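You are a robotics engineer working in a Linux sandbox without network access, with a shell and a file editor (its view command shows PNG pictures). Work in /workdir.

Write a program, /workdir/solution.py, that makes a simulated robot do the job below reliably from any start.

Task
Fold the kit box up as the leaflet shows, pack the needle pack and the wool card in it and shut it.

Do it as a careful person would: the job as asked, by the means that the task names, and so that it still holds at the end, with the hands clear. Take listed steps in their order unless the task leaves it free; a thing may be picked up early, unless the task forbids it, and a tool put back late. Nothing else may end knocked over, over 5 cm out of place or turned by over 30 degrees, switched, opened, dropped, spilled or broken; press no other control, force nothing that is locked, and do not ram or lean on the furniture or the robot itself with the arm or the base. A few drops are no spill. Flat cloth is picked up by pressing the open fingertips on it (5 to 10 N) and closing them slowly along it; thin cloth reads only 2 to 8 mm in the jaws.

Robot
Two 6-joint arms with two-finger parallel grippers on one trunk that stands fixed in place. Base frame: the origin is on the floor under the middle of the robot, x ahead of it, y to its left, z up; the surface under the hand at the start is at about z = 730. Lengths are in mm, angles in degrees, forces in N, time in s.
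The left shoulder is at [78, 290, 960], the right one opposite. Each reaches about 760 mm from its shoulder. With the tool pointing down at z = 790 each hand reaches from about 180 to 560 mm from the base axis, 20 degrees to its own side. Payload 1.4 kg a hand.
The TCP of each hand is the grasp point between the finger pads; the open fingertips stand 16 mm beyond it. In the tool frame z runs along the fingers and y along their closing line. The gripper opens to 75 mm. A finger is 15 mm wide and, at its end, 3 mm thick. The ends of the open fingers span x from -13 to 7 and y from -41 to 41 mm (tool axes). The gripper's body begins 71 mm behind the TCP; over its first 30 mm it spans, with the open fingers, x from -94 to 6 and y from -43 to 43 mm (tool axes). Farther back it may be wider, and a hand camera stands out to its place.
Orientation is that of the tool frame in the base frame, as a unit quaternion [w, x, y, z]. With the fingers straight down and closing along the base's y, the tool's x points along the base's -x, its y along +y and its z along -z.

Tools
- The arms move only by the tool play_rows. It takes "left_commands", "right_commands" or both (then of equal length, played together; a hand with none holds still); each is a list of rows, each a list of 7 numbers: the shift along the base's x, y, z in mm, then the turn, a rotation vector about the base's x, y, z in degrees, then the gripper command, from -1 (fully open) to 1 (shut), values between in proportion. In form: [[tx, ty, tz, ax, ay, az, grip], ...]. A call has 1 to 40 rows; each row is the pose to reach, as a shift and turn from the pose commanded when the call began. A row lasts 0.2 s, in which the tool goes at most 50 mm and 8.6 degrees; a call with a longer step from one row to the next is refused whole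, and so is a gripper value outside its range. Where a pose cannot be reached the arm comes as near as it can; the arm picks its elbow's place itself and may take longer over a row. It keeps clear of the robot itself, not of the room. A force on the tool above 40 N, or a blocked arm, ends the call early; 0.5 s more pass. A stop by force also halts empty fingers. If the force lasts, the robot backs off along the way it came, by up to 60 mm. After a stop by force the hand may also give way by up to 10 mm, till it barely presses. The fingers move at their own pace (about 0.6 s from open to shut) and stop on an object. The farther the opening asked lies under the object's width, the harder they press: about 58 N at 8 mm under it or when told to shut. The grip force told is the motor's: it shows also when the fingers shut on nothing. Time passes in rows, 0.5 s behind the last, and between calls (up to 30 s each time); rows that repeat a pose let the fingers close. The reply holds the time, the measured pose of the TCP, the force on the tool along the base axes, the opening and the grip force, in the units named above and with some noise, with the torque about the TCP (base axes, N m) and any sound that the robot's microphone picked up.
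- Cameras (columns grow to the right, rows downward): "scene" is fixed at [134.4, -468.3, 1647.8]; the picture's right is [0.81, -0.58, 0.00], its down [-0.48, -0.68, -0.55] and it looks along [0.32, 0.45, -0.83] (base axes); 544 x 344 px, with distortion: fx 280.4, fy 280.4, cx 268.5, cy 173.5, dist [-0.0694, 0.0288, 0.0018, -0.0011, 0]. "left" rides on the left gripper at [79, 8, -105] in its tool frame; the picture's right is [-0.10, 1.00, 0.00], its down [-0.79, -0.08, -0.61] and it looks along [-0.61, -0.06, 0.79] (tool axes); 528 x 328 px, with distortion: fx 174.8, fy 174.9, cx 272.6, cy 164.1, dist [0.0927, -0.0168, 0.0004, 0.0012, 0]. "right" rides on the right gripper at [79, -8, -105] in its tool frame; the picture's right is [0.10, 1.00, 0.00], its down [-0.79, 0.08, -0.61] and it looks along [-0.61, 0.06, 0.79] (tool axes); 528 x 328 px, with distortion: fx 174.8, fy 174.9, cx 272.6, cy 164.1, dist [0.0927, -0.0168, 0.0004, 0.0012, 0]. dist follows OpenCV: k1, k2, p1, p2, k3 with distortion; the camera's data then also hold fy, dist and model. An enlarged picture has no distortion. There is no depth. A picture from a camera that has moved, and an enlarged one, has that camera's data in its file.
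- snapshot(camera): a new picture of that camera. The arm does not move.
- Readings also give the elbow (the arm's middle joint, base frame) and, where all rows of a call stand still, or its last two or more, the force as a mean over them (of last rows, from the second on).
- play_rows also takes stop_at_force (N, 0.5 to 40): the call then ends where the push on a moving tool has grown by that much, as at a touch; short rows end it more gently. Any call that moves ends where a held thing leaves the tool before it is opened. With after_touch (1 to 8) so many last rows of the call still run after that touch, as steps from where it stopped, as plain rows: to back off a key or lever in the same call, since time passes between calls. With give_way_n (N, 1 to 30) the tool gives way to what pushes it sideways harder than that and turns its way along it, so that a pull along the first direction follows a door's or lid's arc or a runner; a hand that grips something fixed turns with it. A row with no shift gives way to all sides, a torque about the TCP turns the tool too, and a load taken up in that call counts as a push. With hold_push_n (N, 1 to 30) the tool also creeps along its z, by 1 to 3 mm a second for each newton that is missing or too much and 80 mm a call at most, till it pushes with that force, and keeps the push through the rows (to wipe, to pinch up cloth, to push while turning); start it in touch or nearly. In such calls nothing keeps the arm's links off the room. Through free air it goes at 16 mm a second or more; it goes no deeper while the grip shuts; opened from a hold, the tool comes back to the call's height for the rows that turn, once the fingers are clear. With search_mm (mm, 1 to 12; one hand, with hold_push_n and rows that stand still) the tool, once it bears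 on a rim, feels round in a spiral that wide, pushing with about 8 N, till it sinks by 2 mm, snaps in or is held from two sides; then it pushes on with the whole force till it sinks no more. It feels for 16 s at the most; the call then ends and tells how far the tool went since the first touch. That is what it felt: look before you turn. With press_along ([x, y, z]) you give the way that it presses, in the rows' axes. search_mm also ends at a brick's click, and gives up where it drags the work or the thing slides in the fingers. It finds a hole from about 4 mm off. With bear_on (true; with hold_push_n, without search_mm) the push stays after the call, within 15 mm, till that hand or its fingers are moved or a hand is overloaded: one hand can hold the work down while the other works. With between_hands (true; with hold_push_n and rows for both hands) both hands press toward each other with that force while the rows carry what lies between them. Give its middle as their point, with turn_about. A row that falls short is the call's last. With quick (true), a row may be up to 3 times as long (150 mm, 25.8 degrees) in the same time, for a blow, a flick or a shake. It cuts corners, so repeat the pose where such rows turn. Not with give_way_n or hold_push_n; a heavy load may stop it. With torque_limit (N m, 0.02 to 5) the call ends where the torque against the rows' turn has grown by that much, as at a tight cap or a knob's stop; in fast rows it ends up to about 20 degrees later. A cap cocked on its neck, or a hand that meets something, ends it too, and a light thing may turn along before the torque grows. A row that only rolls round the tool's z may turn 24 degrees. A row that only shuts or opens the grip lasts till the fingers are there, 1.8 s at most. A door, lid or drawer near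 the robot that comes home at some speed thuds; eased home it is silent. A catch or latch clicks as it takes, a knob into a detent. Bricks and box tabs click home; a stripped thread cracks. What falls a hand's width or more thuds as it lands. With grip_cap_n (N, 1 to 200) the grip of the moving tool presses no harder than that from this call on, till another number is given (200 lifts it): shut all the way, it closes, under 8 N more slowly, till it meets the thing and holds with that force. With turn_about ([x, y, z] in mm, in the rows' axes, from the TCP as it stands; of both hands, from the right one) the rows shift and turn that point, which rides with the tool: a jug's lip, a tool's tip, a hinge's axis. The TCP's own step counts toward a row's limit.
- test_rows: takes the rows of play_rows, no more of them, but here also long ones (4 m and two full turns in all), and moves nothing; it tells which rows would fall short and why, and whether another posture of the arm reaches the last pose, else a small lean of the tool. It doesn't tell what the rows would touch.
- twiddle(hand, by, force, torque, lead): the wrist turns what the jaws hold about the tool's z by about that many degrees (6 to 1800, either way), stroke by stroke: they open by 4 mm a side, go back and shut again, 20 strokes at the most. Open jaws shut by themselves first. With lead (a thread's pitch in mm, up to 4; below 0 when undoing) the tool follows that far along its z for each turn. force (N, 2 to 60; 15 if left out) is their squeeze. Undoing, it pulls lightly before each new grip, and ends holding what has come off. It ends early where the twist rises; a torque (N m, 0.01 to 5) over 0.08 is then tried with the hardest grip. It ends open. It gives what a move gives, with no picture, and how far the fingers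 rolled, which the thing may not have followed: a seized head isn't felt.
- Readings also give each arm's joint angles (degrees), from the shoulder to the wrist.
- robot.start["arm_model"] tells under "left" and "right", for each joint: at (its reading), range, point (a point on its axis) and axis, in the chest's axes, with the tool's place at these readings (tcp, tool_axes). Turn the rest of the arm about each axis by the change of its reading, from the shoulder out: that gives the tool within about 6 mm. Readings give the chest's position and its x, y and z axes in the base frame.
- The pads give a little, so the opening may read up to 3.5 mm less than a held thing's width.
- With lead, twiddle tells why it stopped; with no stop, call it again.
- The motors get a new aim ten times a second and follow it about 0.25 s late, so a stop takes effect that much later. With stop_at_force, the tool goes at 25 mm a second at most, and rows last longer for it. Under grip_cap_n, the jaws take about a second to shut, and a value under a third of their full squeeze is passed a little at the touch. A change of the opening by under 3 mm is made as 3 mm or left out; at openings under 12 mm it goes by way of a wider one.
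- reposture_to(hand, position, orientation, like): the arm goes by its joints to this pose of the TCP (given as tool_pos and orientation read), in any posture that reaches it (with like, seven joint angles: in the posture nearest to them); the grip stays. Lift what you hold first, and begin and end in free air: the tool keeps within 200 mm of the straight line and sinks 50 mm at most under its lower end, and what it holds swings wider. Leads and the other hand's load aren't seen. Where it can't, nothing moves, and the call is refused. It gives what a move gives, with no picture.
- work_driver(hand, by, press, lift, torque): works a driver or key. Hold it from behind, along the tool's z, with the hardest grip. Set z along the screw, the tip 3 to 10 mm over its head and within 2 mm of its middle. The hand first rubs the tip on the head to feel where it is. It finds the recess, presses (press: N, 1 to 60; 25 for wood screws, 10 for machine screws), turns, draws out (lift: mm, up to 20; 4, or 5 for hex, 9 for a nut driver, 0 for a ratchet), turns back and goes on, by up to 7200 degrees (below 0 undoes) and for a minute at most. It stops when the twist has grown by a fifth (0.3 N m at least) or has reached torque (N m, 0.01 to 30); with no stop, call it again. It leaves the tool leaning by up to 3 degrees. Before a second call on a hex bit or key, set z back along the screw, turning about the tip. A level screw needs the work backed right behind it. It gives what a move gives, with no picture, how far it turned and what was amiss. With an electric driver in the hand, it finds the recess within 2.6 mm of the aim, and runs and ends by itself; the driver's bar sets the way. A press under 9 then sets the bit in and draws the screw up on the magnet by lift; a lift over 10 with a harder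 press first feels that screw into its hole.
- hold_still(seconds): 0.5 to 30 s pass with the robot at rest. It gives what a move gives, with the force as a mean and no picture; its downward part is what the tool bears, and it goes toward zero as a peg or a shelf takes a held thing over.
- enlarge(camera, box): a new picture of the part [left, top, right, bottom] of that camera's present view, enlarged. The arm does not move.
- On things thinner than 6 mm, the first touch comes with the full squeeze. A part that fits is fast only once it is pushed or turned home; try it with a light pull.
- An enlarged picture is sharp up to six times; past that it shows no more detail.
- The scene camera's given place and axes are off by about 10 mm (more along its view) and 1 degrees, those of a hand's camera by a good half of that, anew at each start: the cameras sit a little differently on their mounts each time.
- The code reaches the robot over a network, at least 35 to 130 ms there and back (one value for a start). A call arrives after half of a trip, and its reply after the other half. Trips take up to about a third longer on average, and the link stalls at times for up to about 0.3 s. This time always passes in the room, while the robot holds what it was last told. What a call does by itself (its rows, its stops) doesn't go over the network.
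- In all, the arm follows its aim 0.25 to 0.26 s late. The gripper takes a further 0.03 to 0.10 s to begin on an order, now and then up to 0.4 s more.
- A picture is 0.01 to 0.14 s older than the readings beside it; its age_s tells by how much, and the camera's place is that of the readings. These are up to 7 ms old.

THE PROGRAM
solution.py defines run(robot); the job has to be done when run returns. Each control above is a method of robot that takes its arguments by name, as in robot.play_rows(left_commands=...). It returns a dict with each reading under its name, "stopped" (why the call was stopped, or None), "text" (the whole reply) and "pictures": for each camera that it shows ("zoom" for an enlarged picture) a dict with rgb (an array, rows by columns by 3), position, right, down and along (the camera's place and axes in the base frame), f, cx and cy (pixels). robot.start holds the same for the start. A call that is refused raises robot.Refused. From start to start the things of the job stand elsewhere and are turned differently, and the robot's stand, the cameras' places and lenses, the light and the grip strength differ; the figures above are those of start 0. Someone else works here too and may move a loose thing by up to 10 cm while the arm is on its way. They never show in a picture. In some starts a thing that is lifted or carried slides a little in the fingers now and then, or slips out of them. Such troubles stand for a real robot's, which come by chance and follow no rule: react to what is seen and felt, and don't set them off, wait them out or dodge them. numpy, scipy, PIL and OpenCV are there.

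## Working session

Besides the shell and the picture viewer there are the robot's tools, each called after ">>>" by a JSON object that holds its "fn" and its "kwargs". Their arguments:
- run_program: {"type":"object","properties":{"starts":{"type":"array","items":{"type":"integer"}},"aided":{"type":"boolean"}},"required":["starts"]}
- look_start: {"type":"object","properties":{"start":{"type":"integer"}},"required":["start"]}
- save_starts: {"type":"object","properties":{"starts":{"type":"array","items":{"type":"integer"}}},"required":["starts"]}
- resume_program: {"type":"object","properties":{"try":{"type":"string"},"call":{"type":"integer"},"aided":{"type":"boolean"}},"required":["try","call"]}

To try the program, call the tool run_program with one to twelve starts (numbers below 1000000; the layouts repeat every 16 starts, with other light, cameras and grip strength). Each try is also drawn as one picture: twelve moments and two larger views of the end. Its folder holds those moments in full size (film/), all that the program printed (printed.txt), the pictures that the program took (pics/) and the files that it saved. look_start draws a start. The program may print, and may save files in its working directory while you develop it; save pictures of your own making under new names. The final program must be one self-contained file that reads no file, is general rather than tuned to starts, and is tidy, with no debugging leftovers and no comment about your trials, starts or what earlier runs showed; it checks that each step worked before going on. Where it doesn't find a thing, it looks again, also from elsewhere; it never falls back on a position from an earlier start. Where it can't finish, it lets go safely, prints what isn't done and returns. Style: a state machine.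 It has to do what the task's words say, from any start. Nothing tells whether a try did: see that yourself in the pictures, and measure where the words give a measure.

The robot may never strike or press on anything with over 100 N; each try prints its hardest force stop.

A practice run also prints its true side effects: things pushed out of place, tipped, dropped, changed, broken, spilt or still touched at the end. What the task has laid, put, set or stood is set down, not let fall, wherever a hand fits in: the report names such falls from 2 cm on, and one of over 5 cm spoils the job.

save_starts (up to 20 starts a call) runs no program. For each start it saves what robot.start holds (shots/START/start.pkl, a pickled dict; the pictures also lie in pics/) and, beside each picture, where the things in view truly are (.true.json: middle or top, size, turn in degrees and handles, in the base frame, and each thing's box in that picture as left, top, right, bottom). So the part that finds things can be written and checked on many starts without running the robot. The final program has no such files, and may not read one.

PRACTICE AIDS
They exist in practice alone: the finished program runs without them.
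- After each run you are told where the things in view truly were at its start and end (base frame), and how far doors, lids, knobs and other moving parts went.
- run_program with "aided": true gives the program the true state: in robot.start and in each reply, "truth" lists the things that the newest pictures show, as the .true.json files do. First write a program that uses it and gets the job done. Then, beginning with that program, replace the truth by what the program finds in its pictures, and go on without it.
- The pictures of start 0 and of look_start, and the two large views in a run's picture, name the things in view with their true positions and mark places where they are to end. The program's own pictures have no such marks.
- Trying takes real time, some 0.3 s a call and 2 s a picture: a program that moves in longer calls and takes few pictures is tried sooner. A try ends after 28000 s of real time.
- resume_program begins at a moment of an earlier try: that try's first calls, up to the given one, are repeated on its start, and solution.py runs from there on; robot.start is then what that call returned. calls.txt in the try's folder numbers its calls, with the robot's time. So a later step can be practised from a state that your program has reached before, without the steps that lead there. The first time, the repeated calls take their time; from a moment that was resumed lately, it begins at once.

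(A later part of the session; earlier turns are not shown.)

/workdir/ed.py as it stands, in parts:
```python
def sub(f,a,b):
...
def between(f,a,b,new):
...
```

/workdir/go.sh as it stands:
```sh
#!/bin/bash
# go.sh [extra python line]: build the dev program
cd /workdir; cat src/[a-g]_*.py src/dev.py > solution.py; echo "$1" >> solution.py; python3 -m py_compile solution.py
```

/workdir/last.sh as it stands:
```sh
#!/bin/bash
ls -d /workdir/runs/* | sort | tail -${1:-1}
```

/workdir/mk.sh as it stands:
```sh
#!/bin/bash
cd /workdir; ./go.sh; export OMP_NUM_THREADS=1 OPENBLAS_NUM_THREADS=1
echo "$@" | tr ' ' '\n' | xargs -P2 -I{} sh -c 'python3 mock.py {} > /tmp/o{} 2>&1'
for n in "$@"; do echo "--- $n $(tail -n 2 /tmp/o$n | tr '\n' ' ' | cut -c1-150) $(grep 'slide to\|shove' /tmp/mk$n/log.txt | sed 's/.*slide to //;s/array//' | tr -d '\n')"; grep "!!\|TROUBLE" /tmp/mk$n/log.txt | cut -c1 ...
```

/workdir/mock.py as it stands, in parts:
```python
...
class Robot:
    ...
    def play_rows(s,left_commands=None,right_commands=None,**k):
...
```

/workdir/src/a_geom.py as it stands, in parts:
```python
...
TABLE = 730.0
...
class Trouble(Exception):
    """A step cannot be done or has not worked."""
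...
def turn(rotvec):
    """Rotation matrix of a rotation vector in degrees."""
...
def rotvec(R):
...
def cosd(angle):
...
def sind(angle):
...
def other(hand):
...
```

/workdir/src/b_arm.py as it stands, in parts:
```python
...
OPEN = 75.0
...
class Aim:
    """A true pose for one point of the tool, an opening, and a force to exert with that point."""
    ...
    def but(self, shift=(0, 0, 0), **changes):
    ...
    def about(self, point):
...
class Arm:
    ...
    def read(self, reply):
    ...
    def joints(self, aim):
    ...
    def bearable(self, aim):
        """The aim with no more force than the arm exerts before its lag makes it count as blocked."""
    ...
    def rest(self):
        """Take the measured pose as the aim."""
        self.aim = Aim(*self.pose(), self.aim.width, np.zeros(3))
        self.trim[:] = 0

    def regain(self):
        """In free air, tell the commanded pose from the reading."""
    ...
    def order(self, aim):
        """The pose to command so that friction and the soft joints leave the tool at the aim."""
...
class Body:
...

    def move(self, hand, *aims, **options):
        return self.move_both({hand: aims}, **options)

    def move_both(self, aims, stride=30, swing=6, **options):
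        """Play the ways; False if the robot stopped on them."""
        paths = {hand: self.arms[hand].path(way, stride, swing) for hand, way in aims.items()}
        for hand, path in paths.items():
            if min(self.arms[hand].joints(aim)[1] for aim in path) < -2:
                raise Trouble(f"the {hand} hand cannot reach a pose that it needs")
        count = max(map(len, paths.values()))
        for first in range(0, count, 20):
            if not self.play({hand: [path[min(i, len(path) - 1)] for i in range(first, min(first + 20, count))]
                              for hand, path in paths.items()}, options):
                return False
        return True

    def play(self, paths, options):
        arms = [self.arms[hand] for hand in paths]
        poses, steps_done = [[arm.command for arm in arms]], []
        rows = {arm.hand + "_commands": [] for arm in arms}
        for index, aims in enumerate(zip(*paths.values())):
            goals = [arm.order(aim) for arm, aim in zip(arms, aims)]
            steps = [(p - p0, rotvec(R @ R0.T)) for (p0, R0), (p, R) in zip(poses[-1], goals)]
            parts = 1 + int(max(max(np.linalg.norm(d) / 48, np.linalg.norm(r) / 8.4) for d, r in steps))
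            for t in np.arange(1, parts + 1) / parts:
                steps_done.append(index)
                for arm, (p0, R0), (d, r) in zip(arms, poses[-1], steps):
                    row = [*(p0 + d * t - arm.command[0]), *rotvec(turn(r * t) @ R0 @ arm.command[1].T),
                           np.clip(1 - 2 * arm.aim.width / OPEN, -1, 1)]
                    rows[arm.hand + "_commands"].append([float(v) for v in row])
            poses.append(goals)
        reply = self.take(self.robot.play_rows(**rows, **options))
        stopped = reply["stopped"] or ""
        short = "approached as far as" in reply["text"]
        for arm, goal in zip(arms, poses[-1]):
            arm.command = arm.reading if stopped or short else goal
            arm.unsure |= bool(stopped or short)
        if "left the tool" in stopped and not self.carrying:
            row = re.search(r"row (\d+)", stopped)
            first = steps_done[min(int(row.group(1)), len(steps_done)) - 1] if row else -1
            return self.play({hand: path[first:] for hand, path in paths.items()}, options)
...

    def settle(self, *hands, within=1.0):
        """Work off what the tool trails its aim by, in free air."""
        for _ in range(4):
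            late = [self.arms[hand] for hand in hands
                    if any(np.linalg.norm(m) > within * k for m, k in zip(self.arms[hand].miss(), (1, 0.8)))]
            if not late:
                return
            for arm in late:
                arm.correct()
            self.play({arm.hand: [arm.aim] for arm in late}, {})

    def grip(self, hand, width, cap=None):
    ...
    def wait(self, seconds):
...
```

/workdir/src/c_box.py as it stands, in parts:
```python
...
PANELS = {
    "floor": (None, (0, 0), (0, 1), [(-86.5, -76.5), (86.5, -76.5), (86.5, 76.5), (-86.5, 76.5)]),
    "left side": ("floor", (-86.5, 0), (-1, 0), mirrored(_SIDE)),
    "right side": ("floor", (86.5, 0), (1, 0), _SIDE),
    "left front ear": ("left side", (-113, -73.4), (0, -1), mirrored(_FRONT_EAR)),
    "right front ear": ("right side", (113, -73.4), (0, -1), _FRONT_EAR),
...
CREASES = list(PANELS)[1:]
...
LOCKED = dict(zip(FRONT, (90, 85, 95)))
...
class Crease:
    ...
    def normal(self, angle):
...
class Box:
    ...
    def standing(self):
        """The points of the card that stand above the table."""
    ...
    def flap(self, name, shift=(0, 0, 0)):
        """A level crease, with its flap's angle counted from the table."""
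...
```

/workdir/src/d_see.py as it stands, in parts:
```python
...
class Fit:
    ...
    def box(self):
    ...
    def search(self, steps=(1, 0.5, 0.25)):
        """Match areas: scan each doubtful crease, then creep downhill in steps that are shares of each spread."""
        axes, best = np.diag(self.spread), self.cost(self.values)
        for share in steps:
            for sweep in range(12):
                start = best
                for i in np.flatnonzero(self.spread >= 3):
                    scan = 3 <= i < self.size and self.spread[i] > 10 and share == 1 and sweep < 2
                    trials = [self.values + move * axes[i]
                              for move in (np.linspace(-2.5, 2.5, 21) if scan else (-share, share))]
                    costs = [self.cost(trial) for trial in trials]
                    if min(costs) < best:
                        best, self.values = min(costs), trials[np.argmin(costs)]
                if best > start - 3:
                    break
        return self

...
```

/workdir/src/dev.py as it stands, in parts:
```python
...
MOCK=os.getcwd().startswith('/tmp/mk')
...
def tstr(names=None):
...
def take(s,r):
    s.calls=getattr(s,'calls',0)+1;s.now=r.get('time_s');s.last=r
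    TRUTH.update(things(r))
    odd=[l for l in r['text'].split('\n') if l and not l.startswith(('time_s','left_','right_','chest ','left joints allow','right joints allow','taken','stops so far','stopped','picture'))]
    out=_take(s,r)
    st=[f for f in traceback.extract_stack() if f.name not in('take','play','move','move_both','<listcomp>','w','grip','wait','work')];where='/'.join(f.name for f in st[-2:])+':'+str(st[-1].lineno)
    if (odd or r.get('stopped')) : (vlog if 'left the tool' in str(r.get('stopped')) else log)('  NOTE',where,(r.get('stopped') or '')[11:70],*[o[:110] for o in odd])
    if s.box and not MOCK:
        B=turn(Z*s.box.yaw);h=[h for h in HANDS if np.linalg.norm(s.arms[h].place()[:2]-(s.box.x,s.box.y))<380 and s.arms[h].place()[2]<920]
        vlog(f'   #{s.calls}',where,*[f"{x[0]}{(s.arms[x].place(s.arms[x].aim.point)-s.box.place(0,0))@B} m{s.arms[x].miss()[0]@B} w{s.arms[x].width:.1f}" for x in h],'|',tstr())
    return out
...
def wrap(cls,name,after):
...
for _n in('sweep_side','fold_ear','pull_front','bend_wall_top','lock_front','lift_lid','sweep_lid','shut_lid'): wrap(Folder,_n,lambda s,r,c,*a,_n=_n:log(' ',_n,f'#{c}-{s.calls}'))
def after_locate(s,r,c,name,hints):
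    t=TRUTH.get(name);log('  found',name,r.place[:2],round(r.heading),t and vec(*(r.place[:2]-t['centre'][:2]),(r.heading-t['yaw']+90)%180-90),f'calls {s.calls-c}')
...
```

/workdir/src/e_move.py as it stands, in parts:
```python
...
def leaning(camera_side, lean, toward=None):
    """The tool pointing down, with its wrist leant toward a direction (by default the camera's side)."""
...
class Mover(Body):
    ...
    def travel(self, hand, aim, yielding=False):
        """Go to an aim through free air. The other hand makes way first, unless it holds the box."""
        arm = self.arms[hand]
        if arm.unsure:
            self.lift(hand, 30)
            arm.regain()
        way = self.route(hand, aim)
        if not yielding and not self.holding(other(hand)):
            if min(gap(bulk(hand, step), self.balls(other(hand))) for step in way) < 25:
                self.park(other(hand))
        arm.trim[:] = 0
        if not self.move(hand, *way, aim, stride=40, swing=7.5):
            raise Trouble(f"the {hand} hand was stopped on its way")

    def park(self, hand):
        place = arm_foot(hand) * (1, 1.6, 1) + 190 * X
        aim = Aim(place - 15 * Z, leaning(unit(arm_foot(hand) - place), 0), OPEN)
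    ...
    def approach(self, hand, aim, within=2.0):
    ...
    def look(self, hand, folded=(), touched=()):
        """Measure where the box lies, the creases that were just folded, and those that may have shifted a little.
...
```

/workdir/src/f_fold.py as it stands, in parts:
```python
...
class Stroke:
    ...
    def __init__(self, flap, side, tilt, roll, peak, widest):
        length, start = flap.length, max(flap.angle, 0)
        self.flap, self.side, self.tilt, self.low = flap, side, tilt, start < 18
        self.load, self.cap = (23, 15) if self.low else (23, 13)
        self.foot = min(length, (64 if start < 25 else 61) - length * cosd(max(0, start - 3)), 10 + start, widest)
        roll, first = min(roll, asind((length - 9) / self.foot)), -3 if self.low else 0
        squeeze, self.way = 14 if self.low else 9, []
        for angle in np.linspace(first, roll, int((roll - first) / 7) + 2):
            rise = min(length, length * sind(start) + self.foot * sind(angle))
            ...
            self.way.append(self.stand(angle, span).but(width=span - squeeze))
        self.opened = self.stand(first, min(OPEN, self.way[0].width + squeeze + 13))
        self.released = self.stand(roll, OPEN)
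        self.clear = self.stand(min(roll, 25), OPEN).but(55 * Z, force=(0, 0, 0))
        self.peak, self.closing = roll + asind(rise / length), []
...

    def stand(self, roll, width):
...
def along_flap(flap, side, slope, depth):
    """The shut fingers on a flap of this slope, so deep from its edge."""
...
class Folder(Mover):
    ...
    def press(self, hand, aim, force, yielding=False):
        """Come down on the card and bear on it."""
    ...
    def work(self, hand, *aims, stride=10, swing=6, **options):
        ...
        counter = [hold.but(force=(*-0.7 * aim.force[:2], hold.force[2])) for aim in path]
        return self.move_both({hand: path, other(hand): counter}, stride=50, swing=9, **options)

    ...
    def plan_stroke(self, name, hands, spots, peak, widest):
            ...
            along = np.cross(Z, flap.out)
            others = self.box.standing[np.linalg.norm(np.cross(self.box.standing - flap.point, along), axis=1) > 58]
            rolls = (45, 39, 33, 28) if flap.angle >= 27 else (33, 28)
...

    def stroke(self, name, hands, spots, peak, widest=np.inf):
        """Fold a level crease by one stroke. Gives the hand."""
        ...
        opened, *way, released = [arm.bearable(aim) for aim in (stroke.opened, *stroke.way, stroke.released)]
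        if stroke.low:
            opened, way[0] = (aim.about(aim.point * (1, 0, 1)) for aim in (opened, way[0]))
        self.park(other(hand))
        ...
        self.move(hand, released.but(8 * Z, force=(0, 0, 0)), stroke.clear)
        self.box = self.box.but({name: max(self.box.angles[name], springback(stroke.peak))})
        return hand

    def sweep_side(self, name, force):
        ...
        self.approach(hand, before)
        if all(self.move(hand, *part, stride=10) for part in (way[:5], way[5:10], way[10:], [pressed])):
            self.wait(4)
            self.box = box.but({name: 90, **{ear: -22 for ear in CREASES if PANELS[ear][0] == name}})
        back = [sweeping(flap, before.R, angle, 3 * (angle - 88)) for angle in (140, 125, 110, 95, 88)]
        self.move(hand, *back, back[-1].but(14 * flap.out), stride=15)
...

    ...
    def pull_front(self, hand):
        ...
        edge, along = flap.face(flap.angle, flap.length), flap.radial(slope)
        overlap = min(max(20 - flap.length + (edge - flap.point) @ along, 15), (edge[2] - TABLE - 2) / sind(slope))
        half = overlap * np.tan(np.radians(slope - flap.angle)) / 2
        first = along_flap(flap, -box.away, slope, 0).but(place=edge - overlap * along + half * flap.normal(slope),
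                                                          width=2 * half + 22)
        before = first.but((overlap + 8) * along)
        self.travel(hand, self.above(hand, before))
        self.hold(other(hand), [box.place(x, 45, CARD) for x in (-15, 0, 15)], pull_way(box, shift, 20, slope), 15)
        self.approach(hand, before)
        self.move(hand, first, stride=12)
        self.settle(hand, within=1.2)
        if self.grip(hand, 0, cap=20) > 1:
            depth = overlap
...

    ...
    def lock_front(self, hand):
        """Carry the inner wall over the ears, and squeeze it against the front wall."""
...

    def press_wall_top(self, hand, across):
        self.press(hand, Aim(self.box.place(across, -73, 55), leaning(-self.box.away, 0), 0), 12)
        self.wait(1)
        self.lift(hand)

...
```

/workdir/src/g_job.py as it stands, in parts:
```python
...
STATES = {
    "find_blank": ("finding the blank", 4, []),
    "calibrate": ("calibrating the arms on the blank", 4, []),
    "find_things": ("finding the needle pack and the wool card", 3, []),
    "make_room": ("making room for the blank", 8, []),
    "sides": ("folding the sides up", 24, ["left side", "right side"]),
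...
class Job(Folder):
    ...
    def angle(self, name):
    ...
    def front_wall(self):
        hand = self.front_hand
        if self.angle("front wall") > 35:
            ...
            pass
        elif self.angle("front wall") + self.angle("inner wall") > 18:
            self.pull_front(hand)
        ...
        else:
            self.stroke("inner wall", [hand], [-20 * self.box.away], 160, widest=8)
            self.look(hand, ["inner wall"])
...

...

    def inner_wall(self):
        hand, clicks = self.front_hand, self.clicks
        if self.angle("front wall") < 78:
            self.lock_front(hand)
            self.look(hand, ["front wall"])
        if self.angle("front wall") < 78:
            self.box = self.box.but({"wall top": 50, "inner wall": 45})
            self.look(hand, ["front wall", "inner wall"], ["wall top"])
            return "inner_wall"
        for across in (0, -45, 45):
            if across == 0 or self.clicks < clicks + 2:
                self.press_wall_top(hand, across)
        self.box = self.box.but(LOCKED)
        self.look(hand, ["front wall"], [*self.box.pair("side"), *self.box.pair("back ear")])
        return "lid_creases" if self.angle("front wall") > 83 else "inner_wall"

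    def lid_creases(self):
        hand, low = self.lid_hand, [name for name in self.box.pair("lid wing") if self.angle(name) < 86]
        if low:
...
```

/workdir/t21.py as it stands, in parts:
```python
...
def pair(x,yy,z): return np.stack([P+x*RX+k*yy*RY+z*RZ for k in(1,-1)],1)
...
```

```bash
cd /workdir && cat ed.py && python3 - <<'E'
from ed import *
between('b_arm','    def move(self, hand, *aims, **options):','    def settle(self','''    def move(self, hand, *aims, **options):
        self.move_both({hand: aims}, **options)

    def move_both(self, aims, stride=30, swing=6, **options):
        paths = {hand: self.arms[hand].path(way, stride, swing) for hand, way in aims.items()}
        for hand, path in paths.items():
            if min(self.arms[hand].joints(aim)[1] for aim in path) < -2:
                raise Trouble(f"the {hand} hand cannot reach a pose that it needs")
        count = max(map(len, paths.values()))
        for first in range(0, count, 20):
            self.play({hand: [path[min(i, len(path) - 1)] for i in range(first, min(first + 20, count))]
                       for hand, path in paths.items()}, options)

    def play(self, paths, options):
        """One call of rows. Card that slips from between the jaws is no reason to stop."""
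        arms = [self.arms[hand] for hand in paths]
        poses, steps_done = [[arm.command for arm in arms]], []
        rows = {arm.hand + "_commands": [] for arm in arms}
        for index, aims in enumerate(zip(*paths.values())):
            goals = [arm.order(aim) for arm, aim in zip(arms, aims)]
            steps = [(p - p0, rotvec(R @ R0.T)) for (p0, R0), (p, R) in zip(poses[-1], goals)]
            parts = 1 + int(max(max(np.linalg.norm(d) / 48, np.linalg.norm(r) / 8.4) for d, r in steps))
            for t in np.arange(1, parts + 1) / parts:
                steps_done.append(index)
                for arm, (p0, R0), (d, r) in zip(arms, poses[-1], steps):
                    row = [*(p0 + d * t - arm.command[0]), *rotvec(turn(r * t) @ R0 @ arm.command[1].T),
                           np.clip(1 - 2 * arm.aim.width / OPEN, -1, 1)]
                    rows[arm.hand + "_commands"].append([float(v) for v in row])
            poses.append(goals)
        reply = self.take(self.robot.play_rows(**rows, **options))
        stopped, short = reply["stopped"], re.findall(r"short by ([\\d.]+) mm", reply["text"])
        for arm, goal in zip(arms, poses[-1]):
            arm.command = goal
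            arm.unsure |= bool(short)
        if stopped:
            for arm in self.arms.values():
                arm.command, arm.unsure = arm.reading, True
            if "left the tool" in stopped and not self.carrying:
                row = re.search(r"row (\\d+)", stopped)
                first = steps_done[min(int(row.group(1)), len(steps_done)) - 1] if row else -1
                rest = {hand: path[first:] for hand, path in paths.items()}
                count = len(rest[arms[0].hand])
                return self.play({hand: rest.get(hand, [arm.aim] * count) for hand, arm in self.arms.items()
                                  if hand in rest or arm.aim.force.any()}, options)
            for arm in self.arms.values():
                arm.rest()
            raise Trouble("the robot stopped a move")
        if max(map(float, short), default=0) > 20:
            raise Trouble("a move fell short")

''')
sub('b_arm','''        self.trim[:] = 0

    def regain''','''        self.trim[:] = self.drift[:] = 0

    def regain''')
sub('e_move','''        arm.trim[:] = 0
        if not self.move(hand, *way, aim, stride=40, swing=7.5):
            raise Trouble(f"the {hand} hand was stopped on its way")
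''','''        arm.trim[:] = 0
        self.move(hand, *way, aim, stride=40, swing=7.5)
        if arm.unsure:
            arm.regain()
            self.move(hand, aim)
''')
between('f_fold','        if stroke.low:\n            opened, way[0]','        self.box = self.box.but({name: max(','''        touching = []
        if stroke.low:
            opened, way[0] = (aim.about(aim.point * (1, 0, 1)) for aim in (opened, way[0]))
            touching = [way[0].but(width=stroke.span, force=0.5 * way[0].force), way[0].but(width=stroke.span)]
        self.park(other(hand))
        self.approach(hand, opened.but(6 * Z, force=(0, 0, 0)), within=1.2)
        self.move(hand, opened.but(-3 * Z, force=(0, 0, 0)), opened.but(force=opened.force / 3), stride=9)
        for aim in (opened.but(force=opened.force / 2), *touching) if stroke.low else [opened]:
            self.move(hand, aim, grip_cap_n=stroke.cap)
        for first in range(-1, len(way), 2):
            self.move(hand, *way[max(first, 0):first + 2], swing=8, grip_cap_n=stroke.cap)
        for aim in stroke.closing:
            self.move(hand, arm.bearable(aim), swing=8, grip_cap_n=24)
        self.wait(3 if stroke.closing else 1)
        self.move(hand, released.but(force=0.55 * released.force))
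        self.move(hand, released.but(force=-2 * Z))
        self.move(hand, released.but(8 * Z, force=(0, 0, 0)), stroke.clear)
''')
sub('f_fold','''        self.opened = self.stand(first, min(OPEN, self.way[0].width + squeeze + 13))
''','''        self.span = self.way[0].width + squeeze
        self.opened = self.stand(first, min(OPEN, self.span + 13))
''')
sub('f_fold','''others = self.box.standing[np.linalg.norm(np.cross(self.box.standing - flap.point, along), axis=1) > 58]''','''others = self.box.standing[np.linalg.norm(np.cross(self.box.standing - flap.point, along), axis=1) > 83]''')
sub('f_fold','''        if all(self.move(hand, *part, stride=10) for part in (way[:5], way[5:10], way[10:], [pressed])):
            self.wait(4)
            self.box = box.but({name: 90, **{ear: -22 for ear in CREASES if PANELS[ear][0] == name}})
''','''        for part in (way[:5], way[5:10], way[10:], [pressed]):
            self.move(hand, *part, stride=10)
        self.wait(4)
        self.box = box.but({name: 90, **{ear: -22 for ear in CREASES if PANELS[ear][0] == name}})
''')
sub('f_fold','''        return self.move_both({hand: path, other''','''        self.move_both({hand: path, other''')
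between('f_fold','        overlap = min(max(20','        before = first.but((overlap','''        overlap = min(max(20 - flap.length + (edge - flap.point) @ along, 15),
                      (edge[2] - TABLE - 10 * cosd(slope)) / sind(slope))
        width = overlap * np.tan(np.radians(slope - flap.angle)) + 21
        first = along_flap(flap, -box.away, slope, 0).but(
            place=edge - overlap * along + (width / 2 - 7) * flap.normal(slope), width=width)
''')
sub('f_fold','''        self.move(hand, first, stride=12)
        self.settle(hand, within=1.2)
        if self.grip(hand, 0, cap=20) > 1:''','''        self.move(hand, first, stride=12)
        self.settle(hand, within=2.5)
        if self.grip(hand, 0, cap=20) > 1:''')
sub('d_see','''np.linspace(-2.5, 2.5, 21)''','''np.linspace(-5, 2.5, 31)''')
sub('g_job','''self.angle("inner wall") > 18:''','''self.angle("inner wall") > 21:''')
sub('g_job','widest=8','widest=6')
sub('g_job','''            self.box = self.box.but({"wall top": 50, "inner wall": 45})
            self.look(hand, ["front wall", "inner wall"], ["wall top"])
            return "inner_wall"
''','''            self.box = self.box.but({"wall top": 35, "inner wall": 50})
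            self.look(hand, ["front wall", "inner wall"])
            return "wall_top"
''')
s=open('src/dev.py').read()
s=s.replace(""" w{s.arms[x].width:.1f}" for x in h],'|',tstr())""",""" w{s.arms[x].width:.0f} F{np.linalg.norm(r[x+'_force']):.0f}" for x in h],'|',tstr(STATES[s.state][2]+['wall top'] or None))""")
s=s.replace("""(r.get('stopped') or '')[11:70]""","""(r.get('stopped') or '')[11:(160 if 'limit' in str(r.get('stopped')) else 70)]""")
open('src/dev.py','w').write(s)
E
cat > cl.sh <<'E'
#!/bin/bash
# cl.sh RUN from to [pattern-to-drop]
awk -v a=$2 -v b=$3 '{if(match($0,/^ +#[0-9]+/)){n=substr($1,2)+0}; if(n>=a&&n<=b)print}' /workdir/runs/$1*/calls_log.txt | grep -v "${4:-settle\|travel}" | sed 's/  */ /g;s/\[ /[/g;s/ \]/]/g;s/^ //;s/ [a-z_<>]*\// /' | cut -c1-200
E
chmod +x cl.sh; ./mk.sh 15; ./go.sh "STOP_AT='lid_creases'"
```

```text
def sub(f,a,b):
    f='/workdir/src/'+f+'.py';s=open(f).read();assert s.count(a)==1,(f,a,s.count(a));open(f,'w').write(s.replace(a,b))
def between(f,a,b,new):
    f='/workdir/src/'+f+'.py';s=open(f).read();assert s.count(a)==1,(f,a,s.count(a));i=s.index(a);j=s.index(b,i+1);open(f,'w').write(s[:i]+new+s[j:])
--- 15 The box is folded, packed and shut. mock ok 842 calls    shove needle pack ('right', ([  0., -80.,   0.]))(370,80,3)(420,60,3)(395,-30,3)(420,-50,3)
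    !! left near body -4 arrange_for/arrange/slide 1258
```

>>> {"fn": "resume_program", "kwargs": {"try": "072_start15", "call": 500, "aided": true}}

```text
start 15: the program ran to its end; ended at 1322 s after 177 calls; force stops 0; side effects: none; picture: runs/075_start15/film.png
truly, at the start (base frame, mm): kit box middle [443.0, 50.0, 731.0], turned -23.0 degrees; needle pack middle [490.0, -221.0, 740.0], turned -45.0 degrees; kit box inside top [443.0, 52.0, 733.0], turned -23.0 degrees; wool card middle [515.0, 435.0, 739.0], turned -1.0 degrees; kit box left back ear middle [379.0, 187.0, 731.0], turned to 0.0 degrees (shut 90.0, open 0.0); kit box left lid wing middle [427.0, 276.0, 731.0], turned to 0.0 degrees (shut 90.0, open 0.0); kit box back wall middle [482.0, 144.0, 731.0], turned to -0.0 degrees (shut 90.0, open 0.0); kit box left side middle [339.0, 93.0, 731.0], turned to -0.0 degrees (shut 90.0, open 0.0); kit box lid middle [520.0, 234.0, 731.0], turned to 0.0 degrees (shut 90.0, open 0.0); kit box left front ear middle [300.0, -1.0, 731.0], turned to -0.0 degrees (shut 90.0, open 0.0); kit box inner wall middle [381.0, -97.0, 731.0], turned to -0.0 degrees (shut 90.0, open 0.0); kit box wall top middle [392.0, -71.0, 731.0], turned to -0.0 degrees (shut 90.0, open 0.0); kit box front wall middle [403.0, -44.0, 731.0], turned to -0.0 degrees (shut 90.0, open 0.0); kit box lid flap middle [556.0, 319.0, 731.0], turned to 0.0 degrees (shut 90.0, open 0.0); kit box right back ear middle [585.0, 100.0, 731.0], turned to 0.0 degrees (shut 90.0, open 0.0); kit box right lid wing middle [615.0, 197.0, 731.0], turned to 0.0 degrees (shut 90.0, open 0.0)
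truly, at the end (base frame, mm): kit box middle [397.0, -19.0, 731.0], turned 2.0 degrees; needle pack middle [490.0, -300.0, 740.0], turned -45.0 degrees; kit box inside top [397.0, -17.0, 733.0], turned 2.0 degrees; wool card middle [515.0, 435.0, 739.0], turned -1.0 degrees; kit box wall top middle [399.0, -93.0, 784.0], turned to 70.1 degrees (shut 90.0, open 0.0); kit box front wall middle [400.0, -96.0, 757.0], turned to 89.7 degrees (shut 90.0, open 0.0); kit box inner wall middle [399.0, -88.0, 760.0], turned to 107.6 degrees (shut 90.0, open 0.0); kit box left front ear middle [341.0, -95.0, 758.0], turned to 89.6 degrees (shut 90.0, open 0.0); kit box left side middle [310.0, -22.0, 757.0], turned to 88.3 degrees (shut 90.0, open 0.0); kit box right side middle [484.0, -16.0, 757.0], turned to 88.3 degrees (shut 90.0, open 0.0); kit box left back ear middle [335.0, 51.0, 758.0], turned to 91.2 degrees (shut 90.0, open 0.0); kit box right back ear middle [453.0, 56.0, 758.0], turned to 91.2 degrees (shut 90.0, open 0.0); kit box back wall middle [393.0, 83.0, 732.0], turned to 0.1 degrees (shut 90.0, open 0.0); kit box lid flap middle [386.0, 272.0, 732.0], turned to 0.5 degrees (shut 90.0, open 0.0); kit box lid middle [389.0, 180.0, 732.0], turned to -0.1 degrees (shut 90.0, open 0.0); kit box left lid wing middle [288.0, 179.0, 732.0], turned to 0.3 degrees (shut 90.0, open 0.0)
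truly, parts that move: kit box left back ear turns from 90 (shut) to 0 (open) degrees: 0 at the start, 0 to 91.4 on the way, 91.2 at the end; kit box left lid wing turns from 90 (shut) to 0 (open) degrees: 0 at the start, 0 to 0.4 on the way, 0.3 at the end; kit box back wall turns from 90 (shut) to 0 (open) degrees: -0 at the start, -0.4 to 0.3 on the way, 0.1 at the end; kit box left side turns from 90 (shut) to 0 (open) degrees: -0 at the start, -0 to 90 on the way, 88.3 at the end; kit box lid turns from 90 (shut) to 0 (open) degrees: 0 at the start, -0.2 to 0.3 on the way, -0.1 at the end; kit box left front ear turns from 90 (shut) to 0 (open) degrees: -0 at the start, -0 to 93.7 on the way, 89.6 at the end; kit box inner wall turns from 90 (shut) to 0 (open) degrees: -0 at the start, -0 to 109.8 on the way, 107.6 at the end; kit box wall top turns from 90 (shut) to 0 (open) degrees: -0 at the start, -1.7 to 97.7 on the way, 70.1 at the end
```

```bash
cd /workdir && cat $(./last.sh)/log.txt | cut -c1-220
```

```text
resumed /workdir/runs/072_start15/st_1006.0.pkl
== front_wall #500 t=1006.0 real=0 [397, -19] 2.0 t0 lbe=91 lfe=92 ls=87 rbe=92 rfe=91 rs=87
  stroke iw r cam-1 tilt0 roll33 d6 peak37 N23 room25
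  see r (395,-19,4) err[-3.3  2.3  1.5] iw=12/10 q0.93/323/2
  stroke iw r cam-1 tilt0 roll33 d6 peak49 N23 room26
  see r (395,-20,4) err[-3.1  1.9  0.8] iw=21/19 q0.93/318/2
  stroke iw r cam-1 tilt0 roll33 d6 peak58 N23 room26
  see r (395,-20,4) err[-2.9  2.2  0.9] iw=25/24 q0.93/319/2
  pull_front #558-576
  see r (395,-18,3) err[-3.2  3.9  0. ] fw=49/49 iw=26/25 q0.96/410/2
== wall_top #583 t=1155.1 real=86 [398, -22] 3.0 t0 fw=49 iw=25 lbe=91 lfe=92 ls=86 rbe=91 rfe=92 rs=85
  bend_wall_top #583-605
  see r (395,-16,3) err[-2.9  5.2  0.4] fw=42/43 iw=19/17 wt=40/41 q0.97/738/3
== inner_wall #615 t=1223.7 real=119 [398, -21] 3.0 t0 fw=43 iw=17 lbe=91 lfe=92 ls=86 rbe=91 rfe=91 rs=85 wt=41
  lock_front #615-646
  see r (394,-15,3) err[-2.6  4.   0.9] fw=89/90 q0.98/255/2
  see r (394,-16,3) err[-3.3  3.1  0.8] fw=89/90 rs=90/88 ls=89/88 rbe=92/91 lbe=90/91 q0.99/241/2
== lid_creases #677 t=1322.1 real=169 [397, -19] 2.0 t0 fw=90 iw=108 lbe=91 lfe=90 ls=88 rbe=91 rfe=90 rs=88 wt=70
END lid_creases #677 t=1322.1 real=169 [397, -19] 2.0 t0 fw=90 iw=108 lbe=91 lfe=90 ls=88 rbe=91 rfe=90 rs=88 wt=70 ([515.0, 435.0, 739.0], -1.0) ([490.0, -300.0, 740.0], -45.0)
```

```bash
cd /workdir && ./cl.sh 075 622 677; grep -i "heard\|click" runs/075_start15/calls_log.txt | head; grep -h -B12 "click" runs/0[4-6]*/log.txt | cut -c1-210 | tail -32
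```

```text
#623 press:1217 l[9.5 50.3 -2.5] m[5.5 -0.3 5.5] w0 F15 r[-20.5 -126.6 96.7] m[0.5 -0. 1.] w46 F0 | [398, -21] 3.0 t0 fw=43 iw=17 wt=41
#625 lock_front:1448 l[9.5 50.7 -2.8] m[5.5 -0.7 5.8] w0 F14 r[-22. -112.1 69.] m[2. 0.5 1.3] w46 F1 | [398, -21] 3.0 t0 fw=46 iw=18 wt=41
#626 lock_front:1448 l[9.7 49.3 -2.3] m[5.3 0.7 5.3] w0 F14 r[-21.1 -80.8 73.8] m[1.1 1.3 3.3] w46 F2 | [398, -21] 3.0 t0 fw=69 iw=21 wt=42
#627 lock_front:1448 l[9.6 48.3 -1.6] m[5.4 1.7 4.6] w0 F13 r[-22.3 -62.8 68.6] m[2.3 3. 4.2] w46 F2 | [398, -21] 3.0 t0 fw=80 iw=24 wt=48
#628 lock_front:1448 l[9.6 48.3 -1.7] m[5.4 1.7 4.7] w0 F13 r[-22.3 -49.2 58.3] m[2.3 3.8 4.8] w46 F2 | [398, -21] 3.0 t0 fw=90 iw=29 wt=57
#629 lock_front:1448 l[7.7 49.8 -3.1] m[7.3 0.2 6.1] w0 F14 r[-22. -48.9 49.9] m[2. 4.8 3.9] w46 F4 | [398, -21] 3.0 t0 fw=91 iw=36 wt=67
#630 lock_front:1448 l[7.6 50.2 -3.3] m[7.4 -0.2 6.3] w0 F14 r[-22.1 -52.4 39.] m[2.1 5.1 0.3] w46 F5 | [398, -21] 3.0 t0 fw=91 iw=42 wt=82
#631 lock_front:1448 l[7.5 50.6 -3.4] m[7.5 -0.6 6.4] w0 F14 r[-21.8 -55.9 33.1] m[1.8 3.8 -1.1] w46 F4 | [398, -21] 3.0 t0 fw=88 iw=42 wt=94
#632 lock_front:1450 l[9.7 47.5 -0.7] m[5.3 2.5 3.7] w0 F14 r[-23.1 -78.4 22.8] m[3.1 0.4 9.2] w50 F5 | [398, -21] 2.0 t0 fw=90 iw=33 wt=72
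NOTE lock_front:1450 row 3 (right hand): the held thing left the tool; the comma
#633 lock_front:1450 l[16.5 43.9 4.8] m[-1.5 6.1 -1.8] w0 F1 r[-24. -79.9 27.] m[4. 1.9 3.] w46 F1 | [397, -20] 2.0 t0 fw=90 iw=34 wt=77
#634 lock_front:1450 l[7.9 46.8 -1.7] m[7.1 3.2 4.7] w0 F17 r[-24.5 -76.4 27.1] m[4.5 -1.6 2.9] w47 F4 | [397, -19] 2.0 t0 fw=90 iw=34 wt=77
#635 lock_front:1450 l[7.6 46.5 -1.9] m[7.4 3.5 4.9] w0 F16 r[-25.1 -76. 26.5] m[5.1 -2. -2.5] w44 F6 | [397, -19] 2.0 t0 fw=90 iw=38 wt=84
#636 lock_front:1450 l[7.2 46.7 -2.1] m[7.8 3.3 5.1] w0 F17 r[-25.2 -76.6 26.1] m[5.2 -1.4 -9.1] w37 F7 | [397, -19] 2.0 t0 fw=90 iw=42 wt=90
NOTE lock_front:1450 row 1 (right hand): the held thing left the tool; the comma
#637 lock_front:1450 l[14.6 43.6 4.4] m[0.4 6.4 -1.4] w0 F1 r[-25.7 -78.1 19.3] m[5.7 0.1 -7.3] w28 F0 | [397, -19] 2.0 t0 fw=90 iw=52 wt=98
#638 lock_front:1450 l[8.5 47.7 -2.2] m[6.5 2.3 5.2] w0 F17 r[-25.2 -77. 18.1] m[5.2 -1. -6.1] w28 F6 | [397, -19] 2.0 t0 fw=90 iw=52 wt=98
#639 lock_front:1451 l[8.5 47.8 -2.3] m[6.5 2.2 5.3] w0 F17 r[-25.2 -75.1 18.3] m[5.2 -2.9 -7.3] w22 F3 | [397, -19] 2.0 t0 fw=90 iw=61 wt=96
#640 lock_front:1452 l[7.9 48.1 -2.8] m[7.1 1.9 5.8] w0 F20 r[-24.7 -77.1 19.3] m[4.7 -0.9 -8.3] w9 F4 | [397, -19] 2.0 t0 fw=90 iw=110 wt=70
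#641 lock_front:1453 l[7.8 48.1 -2.8] m[7.2 1.9 5.8] w0 F17 r[-24.7 -77.8 18.5] m[4.7 -0.2 -9.5] w9 F13 | [397, -19] 2.0 t0 fw=90 iw=110 wt=70
#642 lock_front:1454 l[7.9 48.1 -2.8] m[7.1 1.9 5.8] w0 F18 r[-24.6 -77.9 18.7] m[4.6 -0.1 -9.7] w9 F10 | [397, -19] 2.0 t0 fw=90 iw=110 wt=70
#643 lock_front:1455 l[6. 49.3 -4.2] m[9. 0.7 7.2] w0 F19 r[-18.7 -78.1 16.3] m[-1.3 0.1 -5.3] w30 F1 | [397, -19] 2.0 t0 fw=90 iw=109 wt=70
#644 let_go:1044 l[6.1 49.3 -4.2] m[8.9 0.7 7.2] w0 F18 r[-18.7 -78.1 16.4] m[-1.3 0.1 -5.4] w30 F1 | [397, -19] 2.0 t0 fw=90 iw=109 wt=70
#645 let_go:1045 l[5.8 49.1 -4.2] m[9.2 0.9 7.2] w0 F18 r[-20.8 -79. 72.9] m[0.8 1. 3.1] w30 F2 | [397, -19] 2.0 t0 fw=90 iw=109 wt=70
#646 lift:1039 l[9.2 50.8 66.4] m[5.8 -0.8 6.6] w0 F2 r[-20.7 -79. 73.] m[0.7 1. 3.] w30 F1 | [397, -19] 2.0 t0 fw=90 iw=109 wt=70
lock_front #615-646
see r (394,-15,3) err[-2.6 4. 0.9] fw=89/90 q0.98/255/2
#657 press:1217 r[-0. -74.9 53.4] m[0. 1.9 1.6] w0 F12 | [397, -19] 2.0 t0 fw=90 iw=108 wt=70
#658 press_wall_top:1462 r[-0.1 -74.8 53.4] m[0.1 1.8 1.6] w0 F12 | [397, -19] 2.0 t0 fw=90 iw=108 wt=70
#659 lift:1039 r[-2.6 -75.3 92.3] m[2.6 2.3 2.7] w0 F2 | [397, -19] 2.0 t0 fw=90 iw=108 wt=70
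#663 press:1217 r[-41.9 -73.5 53.4] m[-3.1 0.5 1.6] w0 F10 | [397, -19] 2.0 t0 fw=90 iw=108 wt=70
#664 press_wall_top:1462 r[-41.9 -73.5 53.4] m[-3.1 0.5 1.6] w0 F9 | [397, -19] 2.0 t0 fw=90 iw=108 wt=70
#665 lift:1039 r[-42.9 -72.8 93.1] m[-2.1 -0.2 1.9] w0 F1 | [397, -19] 2.0 t0 fw=90 iw=108 wt=70
#671 press:1217 r[45.1 -72.2 53.7] m[-0.1 -0.8 1.3] w0 F12 | [397, -19] 2.0 t0 fw=90 iw=108 wt=70
#672 press_wall_top:1462 r[45. -72.2 53.7] m[-0. -0.8 1.3] w0 F11 | [397, -19] 2.0 t0 fw=90 iw=108 wt=70
#673 lift:1039 r[44.6 -71.2 94.9] m[0.4 -1.8 0.1] w0 F1 | [397, -19] 2.0 t0 fw=90 iw=108 wt=70
see r (394,-16,3) err[-3.3 3.1 0.8] fw=89/90 rs=90/88 ls=89/88 rbe=92/91 lbe=90/91 q0.99/241/2
== lid_creases #677 t=1322.1 real=169 [397, -19] 2.0 t0 fw=90 iw=108 lbe=91 lfe=90 ls=88 rbe=91 rfe=90 rs=88 wt=70
STATE lid_creases 677 1322.1
END lid_creases #677 t=1322.1 real=169 [397, -19] 2.0 t0 fw=90 iw=108 lbe=91 lfe=90 ls=88 rbe=91 rfe=90 rs=88 wt=70 ([515.0, 435.0, 739.0], -1.0) ([490.0, -300.0, 740.0], -45.0)
squeeze r at [-21.9 -75.3  34.1] miss [ 1.9 -2.7 -2.1] [-0.8 -0.1  0.1] F [-1.2 -4.9  2. ] w 50.5 | [360, 0, 731] 2.0 t0 fw=90.5 iw=33.2 lbe=79.6 lfe=90.0 ls=90.1 rbe=83.5 rs=90.2 wt=54.3
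squeeze r at [-21.7 -74.8  33.3] miss [ 1.7 -3.2 -3.3] [-0.9 -0.5 -0. ] F [-2.  -5.8  3. ] w 47.9 | [360, 0, 731] 2.0 t0 fw=90.5 iw=36.7 lbe=79.6 lfe=90.0 ls=90.1 rbe=83.5 rs=90.2 wt=66.5
squeeze r at [-21.6 -75.   29.2] miss [ 1.6 -3.  -5.2] [-1.3 -0.2 -0.2] F [-1.7 -4.   3.7] w 43.2 | [360, 0, 731] 2.0 t0 fw=90.5 iw=42.4 lbe=79.6 lfe=90.0 ls=90.1 rbe=83.5 rs=90.2 wt=78.3
squeeze r at [-21.6 -75.6  23.3] miss [ 1.6 -2.4 -6.3] [-1.2 -0.3  0.1] F [-1.9 -3.8  3.4] w 37.0 | [360, 0, 731] 2.0 t0 fw=90.5 iw=47.5 lbe=79.6 lfe=90.0 ls=90.1 rbe=83.5 rs=90.2 wt=87.7
squeeze r at [-21.7 -76.1  16.6] miss [ 1.7 -1.9 -4.6] [-0.4 -0.  -0.5] F [-0.3 -2.   3.8] w 27.4 | [360, 0, 731] 2.0 t0 fw=90.3 iw=55.5 lbe=79.6 lfe=89.8 ls=90.1 rbe=83.5 rs=90.2 wt=96.7
w20 r at [-21.1 -75.   16.7] miss [ 1.1 -3.  -5.7] [-1.2 -0.4 -0.1] F [ 2.6 -0.2  1.9] w 21.8 | [360, 0, 731] 2.0 t0 fw=88.8 iw=63.8 lbe=79.6 lfe=89.6 ls=90.1 rbe=83.5 rs=90.2 wt=96.0
25N r at [-20.4 -72.5  16.6] miss [ 0.4 -5.5 -5.6] [-1.5 -0.   0. ] F [ 0.1 -0.3  2. ] w 19.8 | [360, 0, 731] 2.0 t0 fw=88.8 iw=71.7 lbe=79.6 lfe=89.6 ls=90.1 rbe=83.5 rs=90.2 wt=90.4
58N r at [-21.1 -75.8  17.6] miss [ 1.1 -2.2 -6.6] [-1.3 -0.1 -0.4] F [ 1.2 -0.1  3.8] w 8.6 | [360, 1, 731] 2.0 t0 fw=89.9 iw=110.0 lbe=79.6 lfe=89.6 ls=90.1 rbe=83.5 rs=90.2 wt=70.2
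STATE pinched t 567.8
NOTE None ['heard: click, click']
--
NOTE None ['heard: click, click']
--
NOTE None ['heard: click, click']
```

```bash
cd /workdir && for f in $(grep -l "click" runs/0[4-6]*/log.txt); do echo $f; grep -h -B4 -A4 "click" $f | sed 's/lbe=[0-9.]* //;s/lfe=[0-9.]* //;s/ls=[0-9.]* //;s/rbe=[0-9.]* //;s/rfe=[0-9.]* //;s/rs=[0-9.]*//;s/  */ /g'| cut -c1-190; done; grep -l "pinched" dev/*.py
```

```text
runs/049_start15/log.txt
w20 r at [-21.1 -75. 16.7] miss [ 1.1 -3. -5.7] [-1.2 -0.4 -0.1] F [ 2.6 -0.2 1.9] w 21.8 | [360, 0, 731] 2.0 t0 fw=88.8 iw=63.8 wt=96.0
25N r at [-20.4 -72.5 16.6] miss [ 0.4 -5.5 -5.6] [-1.5 -0. 0. ] F [ 0.1 -0.3 2. ] w 19.8 | [360, 0, 731] 2.0 t0 fw=88.8 iw=71.7 wt=90.4
58N r at [-21.1 -75.8 17.6] miss [ 1.1 -2.2 -6.6] [-1.3 -0.1 -0.4] F [ 1.2 -0.1 3.8] w 8.6 | [360, 1, 731] 2.0 t0 fw=89.9 iw=110.0 wt=70.2
STATE pinched t 567.8
NOTE None ['heard: click, click']
5N r at [-21.2 -76.4 15.5] miss [ 1.2 -1.6 -6.5] [-1.1 -0. -0.4] F [-0.4 -0.6 7.8] w 9.2 | [360, 1, 731] 2.0 t0 fw=89.6 iw=100.2 wt=80.2
open r at [-19.5 -78.2 15.4] miss [-0.5 0.2 -4.4] [-0.6 0.4 -0.4] F [-1. 0.8 0. ] w 30.4 | [360, 1, 731] 2.0 t0 fw=89.5 iw=98.9 wt=80.2
 free [360, 1, 731] 2.0 t0 fw=89.5 iw=98.9 wt=80.2
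runs/053_start15/log.txt
NOTE None ['heard: click, click']
top r at [ -0.7 -74.3 52.4] miss [0.7 1.3 2.6] [0.1 0.2 0.1] F [-0.6 0.2 10.4] w 0.0 | [365, 35, 732] 2.0 t0 fw=89.5 iw=98.6 wt=80.5
NOTE stopped in row 7 (left hand): the arm was blocked (hand on something outside); the commanded pose is now the measured one []
rolled from 58.7 l at [ 78.4 207.9 24.3] miss [6.1 4. 4.5] [ 0.4 -1.8 0.5] F [-0. 0.4 0.8] w 17.8 | [363, 34, 732] 2.0 t0 fw=89.5 iw=98.6 rlw=19.5 wt=80.5
NOTE stopped in row 6 (left hand): the arm was blocked (hand on something outside); the commanded pose is now the measured one []
runs/054_start15/log.txt
NOTE None ['heard: click, click']
closed r at [-87.3 2.8 31.6] miss [-1.2 -2.8 -1.1] [-0.8 0.2 0.1] F [ 0.3 0.7 -0.2] w 2.0 | [364, 35, 732] 2.0 t0 fw=89.5 iw=98.6 wt=80.5
seized 21 r at [-85.8 1.9 32.8] miss [-0.7 -1.9 -1.1] [-0.6 0.2 0.2] F [ 0.5 -1. -1. ] w 2.0 | [365, 34, 732] 2.0 t0 fw=89.5 iw=98.6 wt=80.5
 free [400, -41, 732] 0.0 t0 fw=89.5 iw=98.6 wt=80.5
STATE placed t 584.8
dev/e30.py
```

```bash
cd /workdir && python3 - <<'E'
from ed import *
sub('f_fold','''    def press_wall_top(self, hand, across):
        self.press(hand, Aim(self.box.place(across, -73, 55), leaning(-self.box.away, 0), 0), 12)
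''','''    def press_wall_top(self, hand, across, force):
        self.press(hand, Aim(self.box.place(across, -70, 56), leaning(-self.box.back, 0), 0), force)
''')
between('g_job','    def inner_wall(self):','    def lid_creases','''    def inner_wall(self):
        hand, clicks = self.front_hand, self.clicks
        if self.angle("front wall") < 78:
            self.clicks = 0
            self.lock_front(hand)
            self.look(hand, ["front wall"])
        if self.angle("front wall") < 78:
            self.box = self.box.but({"wall top": 35, "inner wall": 50})
            self.look(hand, ["front wall", "inner wall"])
            return "wall_top"
        for across, force in ((0, 16), (-45, 20), (45, 20), (0, 25)):
            if self.clicks < 2:
                self.press_wall_top(hand, across, force)
        self.box = self.box.but(LOCKED)
        self.look(hand, ["front wall"], [*self.box.pair("side"), *self.box.pair("back ear")])
        return "lid_creases" if self.angle("front wall") > 83 and self.clicks >= 2 else "inner_wall"

'''.replace("hand, clicks = self.front_hand, self.clicks","hand = self.front_hand"))
E
grep STATE runs/075_start15/calls_log.txt; ./mk.sh 15; ./go.sh "STOP_AT='back_wall'"; grep -n "1223.7" runs/075_start15/calls.txt; head -3 runs/075_start15/calls.txt
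```

```text
STATE front_wall 500 1006.0
STATE front_wall 520 1041.2
STATE front_wall 541 1075.7
STATE front_wall 558 1100.8
STATE front_wall 583 1155.1
STATE wall_top 583 1155.1
STATE inner_wall 615 1223.7
STATE lid_creases 677 1322.1
--- 15 Not done: locking the inner wall, folding the wings and the flap of the lid, folding the back wall up, packing the box, shutting the lid mock ok 760 c   shove needle pack ('right', ([  0., -80.,   0.]))(370,80,3)(420,60,3)(395,-30,3)
    !! left near body -4 arrange_for/arrange/slide 1258
614:614 1223.7 s play_rows
1 2.4 s play_rows
2 2.5 s snapshot
3 5.1 s play_rows
```

```bash
cd /workdir && python3 - <<'E'
s=open('src/dev.py').read()
s=s.replace("def after_locate","if MOCK: wrap(Folder,'press_wall_top',lambda s,*a:setattr(s,'clicks',2))\ndef after_locate")
open('src/dev.py','w').write(s)
E
./go.sh "STOP_AT='back_wall'"; sed -n 613,616p runs/075_start15/calls.txt
```

```text
613 1219.5 s snapshot
614 1223.7 s play_rows
615 1223.8 s snapshot
616 1229.0 s play_rows
```

>>> {"fn": "resume_program", "kwargs": {"try": "075_start15", "call": 615, "aided": true}}

```text
start 15: the program ran to its end; ended at 1671 s after 228 calls; force stops 0; side effects: none; picture: runs/076_start15/film.png
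truly, at the start (base frame, mm): kit box middle [443.0, 50.0, 731.0], turned -23.0 degrees; needle pack middle [490.0, -221.0, 740.0], turned -45.0 degrees; kit box inside top [443.0, 52.0, 733.0], turned -23.0 degrees; wool card middle [515.0, 435.0, 739.0], turned -1.0 degrees; kit box left back ear middle [379.0, 187.0, 731.0], turned to 0.0 degrees (shut 90.0, open 0.0); kit box left lid wing middle [427.0, 276.0, 731.0], turned to 0.0 degrees (shut 90.0, open 0.0); kit box back wall middle [482.0, 144.0, 731.0], turned to -0.0 degrees (shut 90.0, open 0.0); kit box left side middle [339.0, 93.0, 731.0], turned to -0.0 degrees (shut 90.0, open 0.0); kit box lid middle [520.0, 234.0, 731.0], turned to 0.0 degrees (shut 90.0, open 0.0); kit box left front ear middle [300.0, -1.0, 731.0], turned to -0.0 degrees (shut 90.0, open 0.0); kit box inner wall middle [381.0, -97.0, 731.0], turned to -0.0 degrees (shut 90.0, open 0.0); kit box wall top middle [392.0, -71.0, 731.0], turned to -0.0 degrees (shut 90.0, open 0.0); kit box front wall middle [403.0, -44.0, 731.0], turned to -0.0 degrees (shut 90.0, open 0.0); kit box lid flap middle [556.0, 319.0, 731.0], turned to 0.0 degrees (shut 90.0, open 0.0); kit box right back ear middle [585.0, 100.0, 731.0], turned to 0.0 degrees (shut 90.0, open 0.0); kit box right lid wing middle [615.0, 197.0, 731.0], turned to 0.0 degrees (shut 90.0, open 0.0)
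truly, at the end (base frame, mm): kit box middle [400.0, -21.0, 731.0], turned -1.0 degrees; needle pack middle [490.0, -300.0, 740.0], turned -45.0 degrees; kit box inside top [400.0, -19.0, 733.0], turned -1.0 degrees; wool card middle [515.0, 435.0, 739.0], turned -1.0 degrees; kit box lid flap middle [406.0, 271.0, 732.0], turned to 0.4 degrees (shut 90.0, open 0.0); kit box left lid wing middle [302.0, 184.0, 732.0], turned to 0.3 degrees (shut 90.0, open 0.0); thread reel middle [577.0, -490.0, 751.0], turned -90.0 degrees; kit box lid middle [404.0, 179.0, 731.0], turned to 0.0 degrees (shut 90.0, open 0.0); yellow t-shirt middle [465.0, -760.0, 732.0], its own corners (two of the hem, then the upper outer ends) [[283.0, -895.0, 732.0], [283.0, -626.0, 735.0], [553.0, -551.0, 733.0], [553.0, -969.0, 733.0]], the middle of its top edge [626.0, -760.0, 732.0], 100% lying open; kit box wall top middle [398.0, -129.0, 775.0], turned to 49.6 degrees (shut 90.0, open 0.0); kit box inner wall middle [398.0, -114.0, 799.0], turned to 23.6 degrees (shut 90.0, open 0.0); kit box left front ear middle [340.0, -93.0, 758.0], turned to 89.1 degrees (shut 90.0, open 0.0); kit box front wall middle [398.0, -113.0, 752.0], turned to 51.1 degrees (shut 90.0, open 0.0)
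truly, parts that move: kit box left back ear turns from 90 (shut) to 0 (open) degrees: 0 at the start, 0 to 91.4 on the way, 91 at the end; kit box left lid wing turns from 90 (shut) to 0 (open) degrees: 0 at the start, 0 to 0.4 on the way, 0.3 at the end; kit box back wall turns from 90 (shut) to 0 (open) degrees: -0 at the start, -0.4 to 0.1 on the way, -0 at the end; kit box left side turns from 90 (shut) to 0 (open) degrees: -0 at the start, -0 to 89.6 on the way, 88.5 at the end; kit box lid turns from 90 (shut) to 0 (open) degrees: 0 at the start, -0.1 to 0.3 on the way, 0 at the end; kit box left front ear turns from 90 (shut) to 0 (open) degrees: -0 at the start, -0 to 93.7 on the way, 89.1 at the end; kit box inner wall turns from 90 (shut) to 0 (open) degrees: -0 at the start, -0 to 50.3 on the way, 23.6 at the end; kit box wall top turns from 90 (shut) to 0 (open) degrees: -0 at the start, -1.7 to 89.9 on the way, 49.6 at the end
While locking the inner wall: the robot stopped a move.
While locking the inner wall: the robot stopped a move.
While locking the inner wall: the robot stopped a move.
While locking the inner wall: the robot stopped a move.
While locking the inner wall: the robot stopped a move.
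While locking the inner wall: the robot stopped a move.
While locking the inner wall: the robot stopped a move.
While locking the inner wall: the robot stopped a move.
Not done: locking the inner wall, folding the wings and the flap of the lid, folding the back wall up, packing the box, shutting the lid
```

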